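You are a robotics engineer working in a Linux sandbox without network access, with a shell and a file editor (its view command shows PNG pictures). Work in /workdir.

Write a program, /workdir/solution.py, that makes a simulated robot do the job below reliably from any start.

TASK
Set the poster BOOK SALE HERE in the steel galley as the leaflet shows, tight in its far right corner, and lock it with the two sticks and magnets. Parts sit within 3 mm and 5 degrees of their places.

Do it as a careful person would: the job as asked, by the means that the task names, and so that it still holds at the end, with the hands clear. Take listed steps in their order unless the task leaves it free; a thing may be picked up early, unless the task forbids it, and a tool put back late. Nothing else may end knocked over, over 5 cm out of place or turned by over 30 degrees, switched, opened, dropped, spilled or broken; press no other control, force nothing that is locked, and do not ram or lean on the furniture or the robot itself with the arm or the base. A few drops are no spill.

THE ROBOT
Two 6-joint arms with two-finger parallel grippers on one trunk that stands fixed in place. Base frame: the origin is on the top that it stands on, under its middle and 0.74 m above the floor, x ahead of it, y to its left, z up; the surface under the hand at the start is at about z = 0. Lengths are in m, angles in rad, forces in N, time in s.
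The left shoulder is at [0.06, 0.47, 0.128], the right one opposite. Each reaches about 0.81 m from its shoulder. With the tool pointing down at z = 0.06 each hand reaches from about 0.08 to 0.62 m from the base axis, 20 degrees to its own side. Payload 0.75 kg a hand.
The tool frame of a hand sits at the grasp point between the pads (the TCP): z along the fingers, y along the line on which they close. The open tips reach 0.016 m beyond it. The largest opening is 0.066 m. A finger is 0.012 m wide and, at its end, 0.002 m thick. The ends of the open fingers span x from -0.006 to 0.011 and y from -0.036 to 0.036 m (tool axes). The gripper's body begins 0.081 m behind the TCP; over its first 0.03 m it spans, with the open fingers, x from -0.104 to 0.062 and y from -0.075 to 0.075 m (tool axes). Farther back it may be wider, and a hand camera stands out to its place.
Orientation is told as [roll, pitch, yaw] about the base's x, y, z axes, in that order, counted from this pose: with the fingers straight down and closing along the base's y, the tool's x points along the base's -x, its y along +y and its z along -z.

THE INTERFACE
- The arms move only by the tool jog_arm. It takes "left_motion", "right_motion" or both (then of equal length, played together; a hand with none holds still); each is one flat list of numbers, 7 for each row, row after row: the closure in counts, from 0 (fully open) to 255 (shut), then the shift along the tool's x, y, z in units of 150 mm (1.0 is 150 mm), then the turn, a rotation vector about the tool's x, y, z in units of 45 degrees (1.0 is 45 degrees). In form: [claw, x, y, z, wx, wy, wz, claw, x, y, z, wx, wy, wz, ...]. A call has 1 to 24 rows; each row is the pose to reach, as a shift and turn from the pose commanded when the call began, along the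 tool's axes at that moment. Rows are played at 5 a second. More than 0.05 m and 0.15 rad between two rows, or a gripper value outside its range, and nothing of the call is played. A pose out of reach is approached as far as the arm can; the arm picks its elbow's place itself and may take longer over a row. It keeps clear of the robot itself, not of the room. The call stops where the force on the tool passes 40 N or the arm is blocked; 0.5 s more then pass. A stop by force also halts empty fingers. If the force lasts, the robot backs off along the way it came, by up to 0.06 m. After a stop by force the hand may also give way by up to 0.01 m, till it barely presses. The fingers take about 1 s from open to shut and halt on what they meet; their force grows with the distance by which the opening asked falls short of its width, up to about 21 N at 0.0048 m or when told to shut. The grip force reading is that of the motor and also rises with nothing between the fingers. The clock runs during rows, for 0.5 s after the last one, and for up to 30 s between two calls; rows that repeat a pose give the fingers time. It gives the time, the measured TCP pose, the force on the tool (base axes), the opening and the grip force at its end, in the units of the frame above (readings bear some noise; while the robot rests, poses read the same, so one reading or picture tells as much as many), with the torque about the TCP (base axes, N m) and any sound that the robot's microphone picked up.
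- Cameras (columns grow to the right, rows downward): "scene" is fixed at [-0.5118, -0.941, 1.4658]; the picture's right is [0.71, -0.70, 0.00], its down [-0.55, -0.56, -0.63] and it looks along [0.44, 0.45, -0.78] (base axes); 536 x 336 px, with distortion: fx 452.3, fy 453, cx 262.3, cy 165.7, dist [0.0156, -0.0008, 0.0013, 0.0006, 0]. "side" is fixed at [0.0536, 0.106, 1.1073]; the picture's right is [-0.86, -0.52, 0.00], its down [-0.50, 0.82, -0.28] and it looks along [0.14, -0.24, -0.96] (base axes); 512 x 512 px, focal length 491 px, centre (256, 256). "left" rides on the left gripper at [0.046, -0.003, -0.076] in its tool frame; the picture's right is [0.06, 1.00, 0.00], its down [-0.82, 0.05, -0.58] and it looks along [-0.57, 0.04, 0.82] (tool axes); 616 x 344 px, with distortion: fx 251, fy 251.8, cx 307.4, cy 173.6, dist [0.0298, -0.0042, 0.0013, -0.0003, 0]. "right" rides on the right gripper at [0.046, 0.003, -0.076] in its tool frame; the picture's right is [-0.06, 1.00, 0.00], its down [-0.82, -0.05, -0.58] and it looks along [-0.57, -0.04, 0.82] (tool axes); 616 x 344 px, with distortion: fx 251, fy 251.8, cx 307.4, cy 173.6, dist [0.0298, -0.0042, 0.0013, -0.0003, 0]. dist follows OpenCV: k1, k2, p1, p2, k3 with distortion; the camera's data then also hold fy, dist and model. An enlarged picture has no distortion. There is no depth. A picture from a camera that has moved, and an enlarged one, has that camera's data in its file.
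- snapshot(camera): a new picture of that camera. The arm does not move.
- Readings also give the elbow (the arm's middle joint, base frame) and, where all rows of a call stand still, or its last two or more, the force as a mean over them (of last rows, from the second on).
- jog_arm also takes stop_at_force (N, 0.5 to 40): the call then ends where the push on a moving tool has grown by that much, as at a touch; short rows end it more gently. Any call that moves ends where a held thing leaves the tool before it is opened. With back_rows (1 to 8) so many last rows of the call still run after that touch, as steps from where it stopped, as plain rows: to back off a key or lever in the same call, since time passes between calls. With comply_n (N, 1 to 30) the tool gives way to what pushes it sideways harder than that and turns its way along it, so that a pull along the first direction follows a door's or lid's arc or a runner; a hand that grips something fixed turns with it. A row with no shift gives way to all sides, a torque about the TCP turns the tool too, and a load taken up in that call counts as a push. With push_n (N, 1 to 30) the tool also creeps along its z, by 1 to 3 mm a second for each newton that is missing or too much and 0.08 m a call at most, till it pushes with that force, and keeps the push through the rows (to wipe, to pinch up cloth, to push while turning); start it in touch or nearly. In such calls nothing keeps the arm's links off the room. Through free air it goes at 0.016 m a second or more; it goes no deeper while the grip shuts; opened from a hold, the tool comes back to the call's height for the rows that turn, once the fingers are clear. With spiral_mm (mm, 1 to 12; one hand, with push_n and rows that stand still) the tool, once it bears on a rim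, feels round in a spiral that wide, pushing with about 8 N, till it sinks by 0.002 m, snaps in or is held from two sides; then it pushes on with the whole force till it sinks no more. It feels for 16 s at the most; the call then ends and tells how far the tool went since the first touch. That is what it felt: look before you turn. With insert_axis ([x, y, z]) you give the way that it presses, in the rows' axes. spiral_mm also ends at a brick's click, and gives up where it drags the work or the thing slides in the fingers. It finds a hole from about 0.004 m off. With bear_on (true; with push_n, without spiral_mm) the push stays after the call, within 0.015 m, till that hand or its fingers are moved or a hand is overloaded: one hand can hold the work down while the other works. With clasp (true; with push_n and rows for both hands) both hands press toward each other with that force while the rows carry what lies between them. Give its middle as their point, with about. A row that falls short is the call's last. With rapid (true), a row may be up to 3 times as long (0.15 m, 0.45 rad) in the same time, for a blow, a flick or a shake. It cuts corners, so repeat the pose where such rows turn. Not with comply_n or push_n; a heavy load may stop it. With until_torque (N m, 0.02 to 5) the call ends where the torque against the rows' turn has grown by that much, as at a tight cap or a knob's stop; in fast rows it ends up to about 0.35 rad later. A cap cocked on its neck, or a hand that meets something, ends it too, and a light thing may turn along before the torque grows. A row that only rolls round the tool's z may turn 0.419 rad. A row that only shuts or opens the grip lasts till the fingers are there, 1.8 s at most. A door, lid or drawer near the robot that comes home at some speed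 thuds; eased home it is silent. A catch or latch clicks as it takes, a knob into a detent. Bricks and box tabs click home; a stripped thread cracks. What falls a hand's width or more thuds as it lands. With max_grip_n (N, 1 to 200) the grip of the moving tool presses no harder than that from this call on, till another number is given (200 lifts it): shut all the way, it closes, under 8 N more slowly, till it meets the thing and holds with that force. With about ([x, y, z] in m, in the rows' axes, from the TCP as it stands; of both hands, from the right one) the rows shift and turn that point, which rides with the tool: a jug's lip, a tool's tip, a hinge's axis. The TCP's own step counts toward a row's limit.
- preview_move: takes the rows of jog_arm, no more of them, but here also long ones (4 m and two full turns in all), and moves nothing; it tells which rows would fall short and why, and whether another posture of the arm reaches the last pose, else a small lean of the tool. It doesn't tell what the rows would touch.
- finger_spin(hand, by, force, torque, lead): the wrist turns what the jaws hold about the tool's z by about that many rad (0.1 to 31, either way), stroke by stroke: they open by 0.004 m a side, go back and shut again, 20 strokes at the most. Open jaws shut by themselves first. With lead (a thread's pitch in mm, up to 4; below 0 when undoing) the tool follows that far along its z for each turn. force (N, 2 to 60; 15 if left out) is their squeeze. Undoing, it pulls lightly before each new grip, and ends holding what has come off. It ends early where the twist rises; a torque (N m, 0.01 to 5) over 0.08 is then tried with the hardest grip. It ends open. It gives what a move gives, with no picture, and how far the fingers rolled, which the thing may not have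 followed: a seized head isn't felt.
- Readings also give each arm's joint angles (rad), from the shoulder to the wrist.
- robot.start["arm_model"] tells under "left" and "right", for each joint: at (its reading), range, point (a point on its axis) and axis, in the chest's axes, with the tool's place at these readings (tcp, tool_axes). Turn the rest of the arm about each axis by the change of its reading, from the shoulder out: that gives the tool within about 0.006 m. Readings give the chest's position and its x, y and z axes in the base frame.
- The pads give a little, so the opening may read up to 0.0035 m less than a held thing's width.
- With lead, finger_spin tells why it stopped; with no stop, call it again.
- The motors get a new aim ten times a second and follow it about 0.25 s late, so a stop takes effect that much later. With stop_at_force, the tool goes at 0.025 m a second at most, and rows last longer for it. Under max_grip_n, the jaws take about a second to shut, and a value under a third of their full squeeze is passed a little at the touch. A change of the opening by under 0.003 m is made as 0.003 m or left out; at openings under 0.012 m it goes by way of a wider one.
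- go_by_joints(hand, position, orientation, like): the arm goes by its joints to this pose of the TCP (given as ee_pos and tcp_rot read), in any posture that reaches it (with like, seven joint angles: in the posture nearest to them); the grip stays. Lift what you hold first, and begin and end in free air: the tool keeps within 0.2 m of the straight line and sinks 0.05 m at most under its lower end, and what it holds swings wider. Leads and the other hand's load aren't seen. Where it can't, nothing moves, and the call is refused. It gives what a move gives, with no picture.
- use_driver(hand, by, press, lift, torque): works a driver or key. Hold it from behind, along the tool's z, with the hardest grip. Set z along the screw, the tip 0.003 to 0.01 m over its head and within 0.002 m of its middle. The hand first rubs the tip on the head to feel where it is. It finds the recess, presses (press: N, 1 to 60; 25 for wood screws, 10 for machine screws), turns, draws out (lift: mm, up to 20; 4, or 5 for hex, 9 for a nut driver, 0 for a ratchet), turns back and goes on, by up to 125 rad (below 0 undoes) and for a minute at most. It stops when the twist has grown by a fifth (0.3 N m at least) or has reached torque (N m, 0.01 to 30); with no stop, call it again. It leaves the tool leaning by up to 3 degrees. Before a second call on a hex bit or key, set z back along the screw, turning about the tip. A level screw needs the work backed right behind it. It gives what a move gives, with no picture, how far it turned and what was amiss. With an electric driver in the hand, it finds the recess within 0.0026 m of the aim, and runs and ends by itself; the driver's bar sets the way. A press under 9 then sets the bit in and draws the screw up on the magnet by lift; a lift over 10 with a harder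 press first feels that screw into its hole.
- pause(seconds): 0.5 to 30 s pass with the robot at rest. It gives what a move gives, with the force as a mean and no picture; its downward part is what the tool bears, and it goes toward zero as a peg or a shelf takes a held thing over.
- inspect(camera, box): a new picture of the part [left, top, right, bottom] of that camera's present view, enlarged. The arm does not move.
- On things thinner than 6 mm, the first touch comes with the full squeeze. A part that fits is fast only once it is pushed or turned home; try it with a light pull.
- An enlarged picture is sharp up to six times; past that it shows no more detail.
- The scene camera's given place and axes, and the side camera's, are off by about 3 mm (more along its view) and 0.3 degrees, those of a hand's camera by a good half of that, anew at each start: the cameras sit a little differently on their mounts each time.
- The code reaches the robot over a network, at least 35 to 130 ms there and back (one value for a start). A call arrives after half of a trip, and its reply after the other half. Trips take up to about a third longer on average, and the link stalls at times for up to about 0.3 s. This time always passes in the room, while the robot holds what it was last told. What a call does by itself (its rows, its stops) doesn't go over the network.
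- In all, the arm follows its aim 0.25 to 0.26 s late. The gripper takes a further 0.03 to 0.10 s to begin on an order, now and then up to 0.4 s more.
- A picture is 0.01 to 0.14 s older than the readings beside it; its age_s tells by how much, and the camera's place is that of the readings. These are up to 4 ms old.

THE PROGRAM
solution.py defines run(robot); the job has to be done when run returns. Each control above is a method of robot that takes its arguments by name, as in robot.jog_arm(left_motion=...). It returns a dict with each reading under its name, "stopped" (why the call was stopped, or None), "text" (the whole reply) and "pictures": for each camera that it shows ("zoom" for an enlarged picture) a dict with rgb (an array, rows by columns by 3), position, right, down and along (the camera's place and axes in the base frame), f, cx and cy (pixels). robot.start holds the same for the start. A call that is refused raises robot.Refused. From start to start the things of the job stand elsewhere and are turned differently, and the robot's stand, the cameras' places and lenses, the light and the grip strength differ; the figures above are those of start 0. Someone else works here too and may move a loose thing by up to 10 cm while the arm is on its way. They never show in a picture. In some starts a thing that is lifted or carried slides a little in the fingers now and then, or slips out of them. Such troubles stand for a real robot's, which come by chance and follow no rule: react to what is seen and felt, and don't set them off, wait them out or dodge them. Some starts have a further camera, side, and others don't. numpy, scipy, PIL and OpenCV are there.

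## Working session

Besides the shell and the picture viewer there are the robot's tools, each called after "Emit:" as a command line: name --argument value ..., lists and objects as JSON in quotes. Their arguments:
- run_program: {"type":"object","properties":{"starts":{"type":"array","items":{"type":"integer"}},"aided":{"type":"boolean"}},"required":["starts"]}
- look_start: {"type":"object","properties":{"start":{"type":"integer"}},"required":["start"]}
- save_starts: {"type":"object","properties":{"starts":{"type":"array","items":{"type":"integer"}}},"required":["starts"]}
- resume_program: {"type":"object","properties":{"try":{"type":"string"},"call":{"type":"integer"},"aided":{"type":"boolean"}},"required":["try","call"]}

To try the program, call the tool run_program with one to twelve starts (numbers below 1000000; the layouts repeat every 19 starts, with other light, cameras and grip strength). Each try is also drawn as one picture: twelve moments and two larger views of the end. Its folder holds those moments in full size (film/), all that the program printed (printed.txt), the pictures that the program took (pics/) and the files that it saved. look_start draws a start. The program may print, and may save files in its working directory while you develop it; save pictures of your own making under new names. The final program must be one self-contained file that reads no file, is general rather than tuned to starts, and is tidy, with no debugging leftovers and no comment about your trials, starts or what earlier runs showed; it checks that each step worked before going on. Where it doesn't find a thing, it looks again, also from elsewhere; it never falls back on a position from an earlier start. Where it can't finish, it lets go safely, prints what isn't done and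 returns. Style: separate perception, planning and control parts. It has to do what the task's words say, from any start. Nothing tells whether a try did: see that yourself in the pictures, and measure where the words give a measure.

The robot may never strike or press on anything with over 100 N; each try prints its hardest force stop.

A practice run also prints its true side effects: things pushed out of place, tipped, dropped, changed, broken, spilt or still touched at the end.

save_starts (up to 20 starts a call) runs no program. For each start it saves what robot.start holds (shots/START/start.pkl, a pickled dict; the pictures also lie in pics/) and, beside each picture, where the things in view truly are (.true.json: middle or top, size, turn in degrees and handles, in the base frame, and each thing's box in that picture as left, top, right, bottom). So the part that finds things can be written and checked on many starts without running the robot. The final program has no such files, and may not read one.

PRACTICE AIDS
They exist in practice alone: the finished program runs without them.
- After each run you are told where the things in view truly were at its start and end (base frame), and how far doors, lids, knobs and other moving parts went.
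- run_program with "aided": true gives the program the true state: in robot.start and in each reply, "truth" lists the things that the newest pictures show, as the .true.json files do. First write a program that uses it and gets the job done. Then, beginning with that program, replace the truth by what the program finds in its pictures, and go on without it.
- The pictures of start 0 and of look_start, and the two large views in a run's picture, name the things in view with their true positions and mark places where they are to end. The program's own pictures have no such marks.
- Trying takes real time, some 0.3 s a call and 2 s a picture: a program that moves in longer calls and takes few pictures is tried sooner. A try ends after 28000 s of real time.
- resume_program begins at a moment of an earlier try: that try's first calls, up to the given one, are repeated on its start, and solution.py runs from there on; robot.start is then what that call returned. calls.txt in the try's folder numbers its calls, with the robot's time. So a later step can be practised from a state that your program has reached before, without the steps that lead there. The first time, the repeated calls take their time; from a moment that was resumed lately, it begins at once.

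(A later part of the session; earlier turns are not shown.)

```bash
cd /workdir; cat src/5_scene.py
```

```text
# ======================================================================================
# Perception: the scene, from many pictures
# ======================================================================================

@dataclass
class Shot:
    """A hand camera's picture, with the joint readings and the finger gap that go with it."""
    picture: dict
    model: ArmModel
    q: np.ndarray
    gap: float

    def view(self):
        view = View(self.picture, self.model.mount, self.gap)
        view.T = self.model.true_pose(self.q) @ self.model.mount
        return view


class Scene:
    """What is known of the galley, the board, the leaflet and the loose parts."""

    def __init__(self):
        self.galley = self.board = None
        self.leaflet = []
        self.parts = []
        self.lost = []  # parts that have left their places and have not been found again

    def set_galley(self, T):
        self.galley = Body("galley", T, shape=GALLEY)
        self.board = Body("board", T @ BOARD_FROM_GALLEY, shape=BOARD_SHAPE)

    def chocks(self):
        return Body("chocks", self.galley.T, shape=CHOCKS)

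    def fixtures(self):
        return [self.galley, self.chocks(), self.board]

    def obstacles(self, *but):
        fixed = [self.galley, self.chocks(), *self.leaflet] if self.galley else []
        return fixed + [part for part in self.parts if part not in but]

    def level(self, points, margin=0.0):
        """The height of the ground under points; the board and the galley count margin wider."""
        on_board = (np.abs(apply(inv(self.board.T), points)[..., :2]) < BOARD_SHAPE.size[:2] / 2 + margin).all(-1)
        return np.where(self.in_galley(points, margin), FLOOR_Z, np.where(on_board, BOARD_Z, 0.0))

    def in_galley(self, points, margin=0.0):
        local = apply(inv(self.galley.T), points)[..., :2] - np.array([-DEPTH, WIDTH]) * MM / 2
        return (np.abs(local) < np.array([DEPTH, WIDTH]) * MM / 2 + margin).all(-1)

    def around(self, *but):
        return [part for part in self.parts if part not in but] + self.fixtures()

    @staticmethod
    def clearance(part, others):
        """How far the part could sink till it met something; below zero if it lies too deep."""
        points = apply(part.T, part.shape.core)
        far = cast_rays(part.centre + 4 * EZ, points, others)[0]
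        return min(4 * (far.min() - 1), points[:, 2].min()) - SKIN

    def clashes(self, part, others):
        """Whether the part would have to reach into another one or into the galley's wall."""
        points = apply(part.T, part.shape.core)
        return any(other.distance(points) < -1.5 * MM for other in others
                   if other is self.galley or (other in self.parts and norm(other.centre - part.centre) < 0.15))

    def laid_flat(self, part):
        """The part's pose set square on the ground, if it nearly is so and all on one level; else None."""
        T = part.squared()
        corners = apply(T, part.shape.corners)
        levels = np.r_[self.level(corners, 2 * MM), self.level(corners, -2 * MM)]
        if self.in_galley(part.centre, -3 * MM) and self.in_galley(corners, 3 * MM).all():
            levels = np.array([FLOOR_Z])
        sink = corners[:, 2].min() - levels[0]
        doubt = np.sqrt(np.diag(part.cov))
        lift = np.abs((part.corners() - corners)[:, 2]).max()
        if np.ptp(levels) == 0 and abs(sink) < 2.5 * MM + 2 * doubt[2] and lift < 2.5 * MM + doubt[2]:
            return shifted(T, -sink * EZ)
        return None

    def expectation(self, part):
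        """Where a part is expected in a new picture: mean and covariance."""
        flat = self.laid_flat(part)
        if flat is None:
            return part.T, part.cov + spread(1, 1, 1, 1)
        keep, drift = np.array([1, 1, 0, 0, 0, 1]), 0.15 if self.in_galley(part.centre) else 1
        return flat, part.cov * np.outer(keep, keep) + spread(drift, 0.2, 0.4, drift)

    def disturb(self, points):
        """Notes that the hand has worked at these points, so that the parts about them may have shifted."""
        for part in self.parts:
            distance = norm(part.corners()[:, None] - points, axis=2).min()
            shift = 1.5 if distance < 0.04 else 0.5 * (distance < 0.2)
            part.cov = part.cov + spread(shift, 0, 0, shift)

    def doubt_everything(self):
        for part in self.parts:
            part.cov = part.cov + spread(2, 0, 0, 2)

    def observe(self, view, hints=()):
        """Fits the camera and the parts in its view; drops parts that are gone and adds new ones."""
        shares = {part: view.share_seen(part, self.around(part)) for part in self.parts
                  if view.pixels_per_mm(part.centre) > 0.6}
        shares = {part: share for part, share in shares.items() if share > 0.2}
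        for part in self._track(view, shares):
            sharpness = view.sharpness(part.centre)
            if sharpness > min(0.6, 0.9 * part.sharpest) and shares[part] > 0.5:
                self._check(view, part, shares[part])
                part.sharpest = max(part.sharpest, sharpness)
        self.discover(view, hints)

    def _track(self, view, shares):
        """Fits the camera and the parts together; a part follows the picture as far as that can be trusted."""
        near, fitted = list(shares), []
        expected = [self.expectation(part) for part in near]
        biases = [spread(1, 0.1, 0.1, 1) * 0.2 / view.sharpness(part.centre) ** 3 / shares[part] for part in near]
        for part, (mean, _) in zip(near, expected):
            part.T = mean
        galley, board = (Body(body.kind, body.T, shape=body.shape) for body in (self.galley, self.board))
        prior = block_diag(spread(2, 2, 0.3, 0.3), spread(0.01, 0.01, 0.01, 0.01), spread(1, 0.1, 0.01, 0.2),
                           *[cov + bias for (_, cov), bias in zip(expected, biases)])
        rest = [part for part in self.parts if part not in near] + [self.chocks()]
        result = fit(view, [galley, board, *near], rest, (12, 8, 5, 3), prior)
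        for i, (part, (mean, cov), bias) in enumerate(zip(near, expected, biases), 2):
            change, part.score = offset(part.T, mean), result.score[i]
            gain = cov @ np.linalg.inv(cov + bias) * np.clip(4 * part.score - 1.6, 0, 1)
            if part.score > 0.65 and change @ np.linalg.solve(cov + bias, change) > 16:
                part.cov = result.covs[i] + bias
            else:
                part.T, part.cov = moved(mean, gain @ change), cov - gain @ (cov + bias - result.covs[i]) @ gain.T
            if result.count[i] > 15:
                fitted.append(part)
        return fitted

    def _check(self, view, part, share):
        """Makes sure that a part in clear view is where, what and which way up it is thought to be."""
        others, flat = self.around(part), self.laid_flat(part) is not None
        slack = 0.15 * (flat and self.in_galley(part.centre))  # close neighbours blur a part's edges
        if part.score < 0.7 - slack or not flat:
            self._seek(view, part, others)
        if part.score < 0.5:
            likeness = READER.correlation(view, part) if part.shape.letter else view.colour_share(part, others) - 0.15
            if part.score < 0.5 - slack and likeness < 0.6 - slack:
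                self.lose(part)
        elif part.shape.letter:
            if share > 0.8 and view.sharpness(part.centre) > 0.9:
                self._proofread(view, part)
                if part.kind in ("S", "H") and not self.in_galley(part.centre):
                    self._weigh(view, part, part.T @ planar((0, 0, 0), np.pi), others)
        elif part.shape.is_bar:
            kept, slid = (Body(part.kind, part.T, self.expectation(part)[1]) for _ in range(2))
            if slide_to_ends(view, slid, others, 60 * MM) and not self.clashes(slid, others):
                if fit_alone(view, slid, others, 1) > 1.5 * fit_alone(view, kept, others, 1) + 1.5:
                    part.adopt(slid)
            if part.belief < 2:
                self._weigh(view, part, self._rolled(part), others)

    def _seek(self, view, part, others):
        """Searches farther for the part's pose."""
        free = Body(part.kind, part.T, spread(6, 8, 10, 8))
        fit_alone(view, free, others, 5)
        starts = [free.T, part.T, self._rolled(part)] if part.shape.is_bar else [free.T]
        best = max((self.rested(view, Body(part.kind, T), others) for T in starts),
                   key=lambda way: self._merit(way, others))
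        margin = 0.02 if self.laid_flat(part) is None else 0.2 if self.in_galley(part.centre) else 0.1
        if best.score > 0.55 and self._merit(best, others) > max(self._merit(part, others) + margin, 0.4):
            part.adopt(best)

    def _merit(self, part, others):
        """How likely a fitted pose is: lying flat is the rule, and neither hovering nor sharing room is possible."""
        merit = part.score - 0.5 * self.clashes(part, others)
        if self.laid_flat(part) is not None:
            return merit + 0.1 + 0.05 * (tilt_of(part.T) < 30 * DEG)
        return merit - np.clip(abs(self.clearance(part, others)) / (20 * MM) - 0.1, 0, 0.3)

    def rested(self, view, part, others):
        """The part slid along its line of sight onto the ground, flat or as it leans, whichever fits better."""
        ray = (part.centre - view.eye) / (view.eye[2] - part.centre[2])
        T = part.squared()
        depth = apply(T, part.shape.corners)[:, 2].min() - self.level(part.centre)
        flat = Body(part.kind, shifted(T, depth * ray), spread(4, 0.2, 0.4, 4))
        leaning = Body(part.kind, shifted(part.T, self.clearance(part, others) * ray), spread(4, 1.5, 5, 4))
        for way in (flat, leaning):
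            fit_alone(view, way, others, 3)
        return max(flat, leaning, key=lambda way: self._merit(way, others))

    @staticmethod
    def _proofread(view, block):
        match, letter, pose = READER.read(view, block.T, 0)[0]
        if match > max(0.7, READER.correlation(view, block) + 0.08):
            block.kind, block.shape, block.T = letter, SHAPES[letter], pose

    def _rolled(self, bar):
        """A lying bar stood up, or a standing one laid down."""
        T = max((bar.T @ frame(expm(roll * DEG * EX)) for roll in (90, -90)), key=lambda T: T[2, 2])
        corners = apply(T, bar.shape.corners)
        return shifted(T, (self.level(corners) - corners[:, 2]).max() * EZ)

    def _weigh(self, view, part, rival, others):
        """Gathers evidence between the part's pose and a rival one, and keeps the likelier."""
        ways = [Body(part.kind, T, spread(2, 2, 2, 1)) for T in (part.T, rival)]
        for way in ways:
            way.T, way.cov = self.expectation(way)
            fit_alone(view, way, others, 3 * part.shape.is_bar)
        if not self.clashes(ways[1], others):
            part.belief += (ways[0].score - ways[1].score) * view.pixels_per_mm(part.centre) ** 2
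        if part.belief < 0:
            part.adopt(ways[1])
            part.belief = -part.belief

    def lose(self, part):
        if part in self.parts:
            self.parts.remove(part)
        self.lost.append(part)

    def discover(self, view, hints):
        """Adds the parts that show at the hinted poses, where lost parts were, or anywhere else."""
        for hint in [*hints, *self.lost]:
            if view.sharpness(hint.centre) > 0.6 and view.share_seen(hint, self.around()) > 0.5:
                self._admit(view, self.rested(view, hint, self.around()), 0.8)
        found = find_blocks(view, self.parts, self.fixtures())
        for part in found + find_coloured(view, self.parts + found + [self.chocks()], [self.galley, self.board]):
            ways = (part, self.rested(view, part, self.around()))
            part = max(ways, key=lambda way: self._merit(way, self.around()))
            self._admit(view, part, 0.75 if self.in_galley(part.centre) else 0.45)

    def _admit(self, view, part, least):
        printed = any((np.abs(apply(inv(sheet.T), part.centre) - sheet.shape.boxes[0].mean(0))
                       < sheet.shape.size / 2 + [0, 0, 0.1]).all() for sheet in self.leaflet)
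        if printed or self.clashes(part, self.around()) or self._merit(part, self.around()) < least:
            return
        part.sharpest = view.sharpness(part.centre)
        self.parts.append(part)
        alike = [other for other in self.lost if other.kind == part.kind]
        if alike:
            self.lost.remove(min(alike, key=lambda other: norm(other.centre - part.centre)))

    def measure_load(self, view, tool, load):
        """Fits the held part, whose pose is told in the tool frame, and hides it from later fits."""
        axes, others, best = block_diag(tool[:3, :3], tool[:3, :3]), self.around(), None
        for shift, turn in ((0, 0), (0, 12), (0, -12), (8, 0), (-8, 0), (0, 25), (0, -25), (0, 40), (0, -40)):
            slip = frame(expm(turn * DEG * EY), FINGERTIP + shift * MM * EX) @ frame(p=-FINGERTIP)
            doubt = np.r_[np.array([4, 0.7, 2]) * MM, np.array([1, 5 if best else 1.5, 1]) * DEG]
            body = Body(load.kind, tool @ slip @ load.T, axes @ np.diag(doubt ** 2) @ axes.T)
            if body.shape.is_bar:
                slide_to_ends(view, body, others, 20 * MM)
            fit_alone(view, body, others, 3)
            if best is None or body.score > max(best.score + 0.15, 0.65):
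                best = body
            if best.score > 0.72:
                break
        load.score = best.score
        if best.score > 0.55:
            load.T = inv(tool) @ best.T
        view.free &= 1 - cv2.dilate(view.silhouette([Body(load.kind, tool @ load.T)]), np.ones((9, 9), np.uint8))

    def find_leaflet(self, views):
        """Notes the stretch of the board's far side behind which paper stands."""
        slope = self.board.T @ frame(expm(LEAFLET_LEAN * EY), (BOARD_SHAPE.size[0] / 2 + LEAFLET_GAP, 0, -BOARD_Z))
        run = np.arange(-0.47, 0.47, 0.01)
        points = apply(slope, [[(0, y, z) for z in (0.02, 0.03, 0.04, 0.05)] for y in run])
        votes = np.zeros(len(run))
        for view in views:
            pixels = view.project(points)
            r, _, b = np.moveaxis(view.sample(pixels), -1, 0)
            seen = view.sees(pixels) & (np.abs(points[..., 1] - view.eye[1]) < 0.5 * view.eye[2])
            votes += (seen * np.where(r - b < 0.2 * r, 1, -1)).sum(1)
        paper = run[np.convolve(np.sign(votes), np.ones(7), "same") > 2]
        if len(paper):
            box = np.array([(0, paper[0] - 0.03, 0), (0.25, paper[-1] + 0.03, 0.31)]) / MM
            self.leaflet = [Body("leaflet", slope, shape=Shape(TABLE, [box]))]


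class Calibration:
    """Kalman filter over the errors of both arms' joint readings and the poses of the galley and the board."""

    PLANAR = np.eye(6)[:, [0, 1, 5]]

    def __init__(self, scene, models):
        self.scene, self.models = scene, models
        joints = np.r_[np.array([1, 1, 1, 2.5, 2.5, 2.5]) * DEG, np.full(6, 0.004)]
        self.cov = np.diag(np.r_[joints, joints, 0.03, 0.03, 0.1, 0.015, 0.015, 0.05] ** 2)
        self.cov[24:, 24:] += np.kron([[0, 1], [1, 1]], self.cov[24:27, 24:27])

    def add(self, shot, reaches, correction=np.eye(4)):
        """Learns from a picture, starting from its pose so corrected; tells whether its edges were found."""
        scene, model, q, view = self.scene, shot.model, shot.q, shot.view()
        first, mean = 12 * self.models.index(model), view.T
        J = model.jacobian(model.true_angles(q), mean[:3, 3])
        H = np.zeros((18, 30))
        H[:6, first:first + 12] = np.c_[J, J * (q - model.zero)]
        H[6:, 24:] = block_diag(self.PLANAR, self.PLANAR)
        prior = H @ self.cov @ H.T + block_diag(spread(1, 1, 0.15, 0.15), *[spread(0.02, 0.02, 0.01, 0.01)] * 2)
        means = [mean, scene.galley.T, scene.board.T]
        bodies = [Body(body.kind, body.T, shape=body.shape) for body in (scene.galley, scene.board)]
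        view.T = correction @ mean
        result = fit(view, bodies, [scene.chocks(), *scene.parts], reaches, prior, means)
        if result.count @ result.score < max(0.4 * result.count.sum(), 20):
            return False
        gain = self.cov @ H.T @ np.linalg.inv(prior)
        change = gain @ np.concatenate([offset(thing.T, mean) for thing, mean in zip([view, *bodies], means)])
        self.cov = self.cov - gain @ (prior - result.cov) @ gain.T
        for i, each in enumerate(self.models):
            each.errors = each.errors + change[12 * i:12 * i + 12]
        scene.galley.T = moved(scene.galley.T, self.PLANAR @ change[24:27])
        scene.board.T = moved(scene.board.T, self.PLANAR @ change[27:])
        return True


def calibrate(scene, surveys):
    """Learns the arms' errors and the galley's pose; a survey is an arm's shots and where it saw the galley."""
    models = [shots[0].model for shots, _ in surveys]
    scene.set_galley(surveys[0][1])
    calibration = Calibration(scene, models)
    for shots, galley in surveys:
        used = 0
        for shot in shots:
            correction = np.eye(4) if used else scene.galley.T @ inv(galley)
            used += calibration.add(shot, (24, 16, 10, 6, 3, 3) if used < 4 else (14, 8, 5, 3), correction)
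    calibration = Calibration(scene, models)
    for shots, _ in surveys:
        for shot in shots:
            calibration.add(shot, (6, 4, 3))
```

```bash
cd /workdir; cat src/6_planning.py
```

```text
# ======================================================================================
# Planning
# ======================================================================================

POSTER = ("BOOK", "SALE", "HERE")
FAR, RIGHT = EX, -EY  # in the galley's frame
HOVER = 48 * MM  # from how far above a grasp or a push the hand looks and comes down
MARGIN = 2.5 * MM  # the least room wanted beside a finger


@dataclass(eq=False)
class Slot:
    """A part's place in the galley's frame, and the directions in which it has to lie tight."""
    name: str
    kind: str
    T: np.ndarray
    tight: tuple


def leaflet_steps():
    """The slots in the order in which the leaflet fills them."""
    slots = []

    def add(name, kind, x, y, yaw, tight=(FAR, RIGHT)):
        place = np.array([x * MM, y * MM, -SHAPES[kind].corners[:, 2].min()])
        slots.append(Slot(name, kind, planar(place, yaw * DEG), tight))

    for row, word in enumerate(POSTER):
        if row:
            add(f"the strip after {POSTER[row - 1]}", "strip", 4 - 50 * row, 60, 90)
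        for i, letter in enumerate(word):
            add(f"letter {i + 1} ({letter}) of {word}", letter, -21 - 50 * row, 15 + 30 * i, -90)
    add("the foot stick", "foot stick", -152, 59, 90)
    add("the side stick", "side stick", -70, 130, 0)
    add("the foot magnet", "magnet", -173, 59, 90, (FAR,))
    add("the side magnet", "magnet", -70, 151, 0, (RIGHT,))
    return slots


def like_poses(kind, T):
    """The poses in which a part looks as it does at T."""
    return [T] if kind in GLYPHS and kind != "O" else [T, T @ planar((0, 0, 0), np.pi)]


def misfit(scene, slot, part):
    """The part's offset from the slot, in the galley's axes."""
    T = inv(scene.galley.T) @ part.T
    return min((offset(T, place) for place in like_poses(slot.kind, slot.T)), key=lambda d: norm(d[3:]))


def occupants(scene, slots):
    """For each slot, the part that lies flat in it or a short push away from it."""
    found = {}
    for slot in slots:
        best = 24 * MM
        for part in scene.parts:
            if part.kind == slot.kind and part not in found.values():
                d = misfit(scene, slot, part)
                if norm(d[:2]) < best and abs(d[2]) < 3 * MM and norm(d[3:5]) < 8 * DEG and abs(d[5]) < 20 * DEG:
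                    best, found[slot] = norm(d[:2]), part
    return found


def looseness(scene, slot, part, direction):
    """How far the part's hindmost corner has yet to go in that direction."""
    d = misfit(scene, slot, part)
    across = np.abs(np.cross(direction, EZ) @ slot.T[:3, :3]) @ part.shape.size
    return -d[:3] @ direction + abs(d[5]) * across / 4


def intruders(scene, slot, filled):
    """The parts that lie in the galley where the hand needs room for the slot."""
    points = apply(scene.galley.T @ slot.T, SHAPES[slot.kind].core)
    return [part for part in scene.parts if part not in filled.values() and scene.in_galley(part.centre, 15 * MM)
            and distance_to(points, [part]) < 28 * MM]


def tool_pose(tip, yaw, lean):
    """The tool with its fingertips at tip, its camera looking toward yaw and its fingers leaning that way."""
    R = expm(yaw * EZ) @ expm(-lean * EY) @ TOOL_DOWN
    return frame(R, tip - R @ FINGERTIP)


def finger_points():
    points = []
    for z in np.r_[16:-14:-2.5, -14:-73:-8] * MM:
        ring = np.array([[np.interp(-z, -FINGER_RINGS[:, 0, 2], FINGER_RINGS[:, i, axis]) for axis in range(3)]
                         for i in (0, 1, 3, 2, 0)])
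        for a, b in zip(ring, ring[1:]):
            count = int(np.ceil(norm(b - a) / (3 * MM if z > -14 * MM else 10 * MM)))
            points += list(np.linspace(a, b, count, endpoint=False))
    return np.array(points)


FINGER_POINTS = finger_points()
HAND_POINTS = np.vstack([box_surface(box, 16 * MM) for box in HAND_BOXES])


def distance_to(points, bodies):
    """The least distance from the points to the bodies and the robot's columns, up to 30 mm."""
    least = 30 * MM
    low, high = points.min(0) - least, points.max(0) + least
    for body in bodies:
        corners = body.corners()
        if (corners.max(0) > low).all() and (corners.min(0) < high).all():
            least = min(least, body.distance(points[points[:, 2] < corners[:, 2].max() + 30 * MM]))
    for x, y, radius, height in COLUMNS:
        if (low[:2] - radius < (x, y)).all() and (high[:2] + radius > (x, y)).all():
            least = min(least, np.maximum(norm(points[:, :2] - (x, y), axis=1) - radius, points[:, 2] - height).min())
    return least


def shortfall(value, wanted):
    return (max(wanted - value, 0) / wanted) ** 2


def posture_cost(model, T):
    """Grows as the arm nears the end of its reach or of a joint's range; infinite beyond."""
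    q = model.readings_for(T)
    if q is None:
        return np.inf
    stretch = model.stretch(model.pose(q))
    room = min((q - model.limits[:, 0]).min(), (model.limits[:, 1] - q).min(), q[4] - 0.15)
    if stretch > 0.589 or room < 0.09:
        return np.inf
    return 2 * (max(stretch - 0.53, 0) / 0.05) ** 3 + 2 * shortfall(room, 0.3)


def cheapest(options, first_cost, complete):
    """The best completed option; complete gives a plan with a cost no lower than the option's first cost."""
    best = None
    for cost, option in sorted(((first_cost(option), option) for option in options), key=lambda pair: pair[0]):
        if cost >= (best.cost if best else 60):
            break
        plan = complete(option, cost)
        if plan and plan.cost < (best.cost if best else 60):
            best = plan
    return best


@dataclass
class Grasp:
    """A way to hold a part: the tool's pose in the part's frame, and the part's width between the pads."""
    T: np.ndarray
    width: float
    cost: float

    @property
    def lean(self):
        return np.arctan2(-self.T[2, 0], -self.T[2, 2])


def grasps_of(part):
    """Grasps from above; a bar is held off its middle, so that the camera sees both of its ends."""
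    shape, centre = part.shape, 0.0
    if shape.letter:
        ways, height, shifts = [(0, 42 * MM, 0), (np.pi / 2, 30 * MM, 1.5)], 11 * MM, {0: 0, -6: 0.7, 6: 0.7}
    elif shape.is_bar:
        ways, height, shifts = [(0, shape.size[1], 0)], 8.5 * MM, {0: 0, -12: 0.7, 25: 2.5, 50: 4}
        centre = 35 * MM - shape.size[0] / 2
    else:
        ways, height, shifts = [(0, 8 * MM, 0)], 19 * MM, {0: 0}
    for (yaw, width, cost), flip, lean, shift in itertools.product(ways, (0, np.pi), range(-28, 46, 7), shifts):
        tip = (centre + shift * MM) * expm((yaw + flip) * EZ)[:, 0] + (shape.corners[:, 2].min() + height) * EZ
        yield Grasp(tool_pose(tip, yaw + flip, lean * DEG), width, cost + shifts[shift] + (lean / 28) ** 2)


class Planner:
    """Chooses the hand, the grasp, the push and the route that leave the most room."""

    def __init__(self, scene, arms):
        self.scene, self.arms = scene, arms
        self.failures = []  # true tool poses at which a step did not work

    def finger_room(self, T, gap, obstacles):
        return distance_to(apply(T, np.vstack(on_both_fingers(FINGER_POINTS, gap))), obstacles)

    def hand_cost(self, T, gap, obstacles):
        """Grows as the hand's body nears anything, or the fingertips the ground."""
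        hand, tips = apply(T, HAND_POINTS), apply(T, np.vstack(on_both_fingers(FINGER_RINGS[0], gap)))
        room = min(distance_to(hand, obstacles), (hand[:, 2] - self.scene.level(hand)).min())
        above = (tips[:, 2] - self.scene.level(tips, 2 * MM)).min()
        return 16 * shortfall(room, 12 * MM) + 10 * shortfall(above, 3 * MM)

    def approach_cost(self, arm, hover):
        """Favours the hand that is there already, and what has not failed before."""
        def apart(A, B):
            d = offset(A, B)
            return norm(d[:3]) / 0.1 + norm(d[3:]) / 0.4

        return 0.8 * min(apart(hover, arm.pose), 1) + sum(2 * np.exp(-apart(hover, T)) for T in self.failures)

    # ---- carrying

    def transfer(self, parts, slot):
        """The best way to bring one of the parts to the slot, at once or by way of a free spot."""
        place = self.scene.galley.T @ slot.T
        tight = [self.scene.galley.T[:3, :3] @ direction for direction in slot.tight]
        direct = self._carry(parts, like_poses(slot.kind, place), tight)
        if direct and direct.cost < 5:
            return direct
        relay = self._relay(parts, place, tight)
        return min(filter(None, (direct, relay)), key=lambda plan: plan.cost, default=None)

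    def _relay(self, parts, place, tight):
        best, kind = None, parts[0].kind
        for spot in self.free_spots(parts[0])[:6]:
            staged = Body(kind, spot)
            onward = self._carry([staged], like_poses(kind, place), tight, parts)
            first = onward and self._carry(parts, like_poses(kind, spot), [])
            if first:
                first.cost += onward.cost + 3
                best = first if best is None or first.cost < best.cost else best
                if best.cost < 9:
                    break
        return best

    def set_aside(self, part):
        """The best way to take a part out of the galley."""
        spots = [T for T in self.free_spots(part) if not self.scene.in_galley(T[:3, 3])]
        return self._carry([part], spots[:8], [])

    def free_spots(self, part):
        """Poses at which the part can be set down with room around it, those nearest the middle first."""
        scene, spots = self.scene, []
        around = box_surface(np.array([-part.shape.size, part.shape.size]) / 2, 10 * MM)
        for x, y in itertools.product(np.arange(0.13, 0.46, 0.03), np.arange(-0.27, 0.28, 0.03)):
            for yaw in (-90, 0, 90, 180) if part.shape.letter else (90, 0):
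                T = planar((x, y, scene.level(np.array([x, y, 0])) - part.shape.corners[:, 2].min()), yaw * DEG)
                points = apply(T, around)
                flat = np.ptp(np.r_[scene.level(points, 8 * MM), scene.level(points, -8 * MM)]) == 0
                clings = part.kind == "magnet" and scene.in_galley(T[:3, 3])
                if flat and not clings and distance_to(points, scene.obstacles(part)) > 28 * MM:
                    spots.append((np.hypot(x - 0.27, y) + 0.04 * (yaw != -90), T))
        chosen = []
        for _, T in sorted(spots, key=lambda spot: spot[0]):
            if all(norm(offset(T, other) * [10, 10, 0, 0, 0, 1]) > 0.8 for other in chosen):
                chosen.append(T)
        return chosen

    def _carry(self, parts, places, tight, absent=()):
        reach = {}

        def reach_cost(arm, grasp, T):
            key = (id(arm), id(grasp), id(T))
            if key not in reach:
                reach[key] = posture_cost(arm.model, shifted(T @ grasp.T, HOVER * EZ))
            return reach[key]

        def first_cost(option):
            arm, part, grasp, place = option
            cost = grasp.cost + bool(tight) * (max(grasp.lean / DEG - 14, 0) / 8) ** 2 + reach_cost(arm, grasp, place)
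            if cost < np.inf:
                cost += reach_cost(arm, grasp, part.T)
            if cost < np.inf:
                cost += self.approach_cost(arm, self.above(part, grasp))
            return cost

        def complete(option, cost):
            arm, part, grasp, place = option
            pick = part.T @ grasp.T
            room = self.finger_room(pick, grasp.width + 10 * MM, self.scene.obstacles(part, *absent))
            gap = min(grasp.width + np.clip(5 * MM + room, 6 * MM, 24 * MM), FULL_GAP)
            cost += 20 * shortfall((5 * MM + room) / 2, 6 * MM)
            cost += self.hand_cost(pick, gap, self.scene.obstacles(*absent))
            landing = self.landing(part, grasp, place, tight)
            return Transfer(arm, cost + landing.cost, self.above(part, grasp), part, grasp, gap, place, tight)

        grasps = list(grasps_of(parts[0]))
        return cheapest(itertools.product(self.arms, parts, grasps, places), first_cost, complete)

    @staticmethod
    def above(part, grasp):
        return shifted(part.T @ grasp.T, HOVER * unit(part.T[:3, 2] + EZ))

    def landing(self, part, grasp, place, tight):
        """How to set a held part down: slid home where no finger is in the way, else with room left for it."""
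        closing = (place @ grasp.T)[:3, 1]
        blocked = sum((d for d in tight if abs(d @ closing) > 0.7 and part.kind != "magnet"), np.zeros(3))
        slide = sum(tight, np.zeros(3)) - blocked
        gap, obstacles = max(grasp.width + 6 * MM, 15 * MM), self.scene.obstacles(part)
        rest, room = None, -np.inf
        for standoff in np.array([10, 12, 14, 16, 19]) * MM:
            trial = shifted(place, -standoff * blocked)
            more = self.finger_room(trial @ grasp.T, gap, obstacles)
            if room < MARGIN + 0.5 * MM and more > room + 0.4 * MM:
                rest, room = trial, more
        cost = 12 * shortfall(room, MARGIN) + self.hand_cost(rest @ grasp.T, gap, obstacles)
        low = shifted(rest @ grasp.T, 4 * MM * EZ - (10 if part.shape.is_bar else 7) * MM * slide)
        return SimpleNamespace(rest=rest, slide=slide, gap=gap, cost=cost, low=low, hover=shifted(low, 40 * MM * EZ))

    def landing_of(self, arm, load, plan):
        """The landing for the part as it now sits in the hand; where its place is ruled out, a free spot."""
        grasp = Grasp(inv(load.T), plan.grasp.width, 0)

        def priced(place, tight):
            landing = self.landing(plan.part, grasp, place, tight)
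            landing.cost += posture_cost(arm.model, landing.hover)
            return landing

        best = priced(plan.place, plan.tight)
        best.cost += 20 * plan.setbacks ** 2
        if best.cost > 25:
            spots = [T for spot in self.free_spots(plan.part)[:16] for T in like_poses(load.kind, spot)]
            best = min([best] + [priced(spot, []) for spot in spots], key=lambda landing: landing.cost)
        return best

    # ---- pushing

    def push(self, slot, direction, filled):
        """The best way to push a slot's part tight, through the parts that lie behind it."""
        last = slot
        for other in filled:
            line = apply(inv(other.T), slot.T[:3, 3] + (other.T[:3, 3] - slot.T[:3, 3]) @ direction * direction)
            if (np.abs(line[:2]) < SHAPES[other.kind].size[:2] / 2).all() \
                    and (other.T[:3, 3] - last.T[:3, 3]) @ direction < 0:
                last = other
        part, galley, sideways = filled[last], self.scene.galley.T, np.cross(EZ, direction)
        depth, width = (np.abs(d @ last.T[:3, :3]) @ part.shape.size for d in (direction, sideways))
        aside = np.clip((slot.T[:3, 3] - last.T[:3, 3]) @ sideways, *np.array([-1, 1]) * max(width / 2 - 30 * MM, 0))
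        end = last.T[:3, 3] - depth / 2 * direction + (aside + misfit(self.scene, last, part)[:3] @ sideways) * sideways
        travel = (end - apply(inv(galley), part.corners())) @ direction
        height = (4.5 if part.shape.letter else 3.2) * MM
        end, forward = apply(galley, [*end[:2], height]), galley[:3, :3] @ direction
        start = end - (travel.max() + 7 * MM) * forward
        snug = galley[:3, :3] @ (sum(last.tight) @ sideways * sideways)
        widest = np.clip(width - 2 * abs(aside) - 14 * MM, 0, 60 * MM)

        def pose(tip, lean, gap):
            T = tool_pose(tip, np.arctan2(forward[1], forward[0]), lean * DEG)
            return shifted(T, 5 * MM * T[:3, 0] * [1, 1, 0] + 5 * MM * np.sin(lean * DEG) * EZ)

        def first_cost(option):
            arm, lean, gap = option
            hover = shifted(pose(start, lean, gap), HOVER * EZ)
            return (max(posture_cost(arm.model, hover), posture_cost(arm.model, pose(end, lean, gap)))
                    + ((lean - 27) / 15) ** 2 + 1 - gap / max(widest, MM) + self.approach_cost(arm, hover))

        def complete(option, cost):
            arm, lean, gap = option
            first, final = pose(start, lean, gap), pose(end + MM * snug, lean, gap)
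            moving = [filled[slot], part]
            room = min(self.finger_room(first, gap, self.scene.obstacles()),
                       self.finger_room(shifted(final, -4 * MM * forward), gap, self.scene.obstacles(*moving)))
            cost += 8 * shortfall(room, 3.5 * MM) + self.hand_cost(first, gap, self.scene.obstacles())
            return Push(arm, cost, shifted(first, HOVER * EZ), {each: filled[each] for each in (slot, last)},
                        forward, first, final, gap)

        gaps = {0.0} | {gap for gap in (widest, 0.6 * widest) if gap > 13 * MM}
        return cheapest(itertools.product(self.arms, range(22, 47, 4), gaps), first_cost, complete)

    # ---- looking and travelling

    def viewpoint(self, arm, point, height, yaw, lean):
        """A pose for a picture of the point, drawn toward the shoulder till it is in easy reach."""
        ahead = expm(yaw * EZ)[:, 0]
        tip = np.r_[point[:2], height] + (0.02 - height * np.tan(max(lean, 0))) * ahead
        inward = unit((arm.model.shoulder + 0.2 * EX - tip) * [1, 1, 0])
        for step in np.arange(0, 0.25, 0.02):
            T = tool_pose(tip + step * inward, yaw, lean)
            if posture_cost(arm.model, T) < 1 and distance_to(apply(T, HAND_POINTS), self.scene.obstacles()) > 25 * MM:
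                return T
        return None

    def inspection(self, point, attempt):
        """A close look down on the point, from another side at each attempt."""
        looks = []
        for arm, yaw, lean in itertools.product(self.arms, (0, 90, -90, 180), (-20, 0)):
            T = self.viewpoint(arm, point, 0.085, yaw * DEG, lean * DEG)
            if T is not None:
                astray = norm((apply(T, FINGERTIP) - point)[:2])
                looks.append(Look(arm, (astray / 0.03) ** 2 + lean / 40 + self.approach_cost(arm, T), T))
        return sorted(looks, key=lambda look: look.cost)[attempt % min(len(looks), 6)] if looks else None

    def route(self, arm, goal, load=None):
        """Poses from the arm's own to the goal, above the parts and around the leaflet and the mast."""
        model, obstacles = arm.model, self.scene.obstacles()
        points = np.vstack([HAND_POINTS[::3], *on_both_fingers(FINGER_RINGS.reshape(-1, 3), arm.gap)])
        if load:
            points = np.vstack([points, apply(load.T, load.shape.corners)])
        safe = max([part.corners()[:, 2].max() for part in self.scene.parts] + [0.034]) + 17 * MM

        def raised(T):
            return shifted(T, max(safe - apply(T, points)[:, 2].min(), 0) * EZ)

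        ends = [raised(arm.pose), raised(goal)]
        a, b = (model.readings_for(T) for T in ends)
        if a is None or b is None:
            return None
        rough = [model.true_pose(q) for q in np.linspace(a, b, 7)]
        steps = np.abs([offset(A, B) for A, B in zip(rough, rough[1:])])
        count = int(6 * max(norm(steps[:, :3], axis=1).max() / 0.04, norm(steps[:, 3:], axis=1).max() / 0.135)) + 1
        best = (-np.inf, None)
        for bend in np.array([0, -30, 30, -60, 60, -100, 100]) * MM:
            way = [raised(shifted(model.true_pose(a + share * (b - a)), bend * np.sin(np.pi * share) * EX))
                   for share in np.arange(1, count) / count]
            if all(model.readings_for(T) is not None for T in way):
                room = min([distance_to(apply(T, points), obstacles) for T in way] + [15 * MM])
                best = max(best, (room, [ends[0], *way, ends[1], goal]), key=lambda pair: pair[0])
                if room >= 15 * MM:
                    break
        return best[1]


@dataclass
class Look:
    arm: "Arm"
    cost: float
    hover: np.ndarray


@dataclass
class Transfer(Look):
    part: Body
    grasp: Grasp
    gap: float
    place: np.ndarray
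    tight: list
    setbacks: int = 0

    @property
    def is_nudge(self):
        return norm(offset(self.part.T, self.place) * [1, 1, 1, 0.05, 0.05, 0.05]) < 10 * MM


@dataclass
class Push(Look):
    parts: dict
    direction: np.ndarray
    start: np.ndarray
    end: np.ndarray
    gap: float
```

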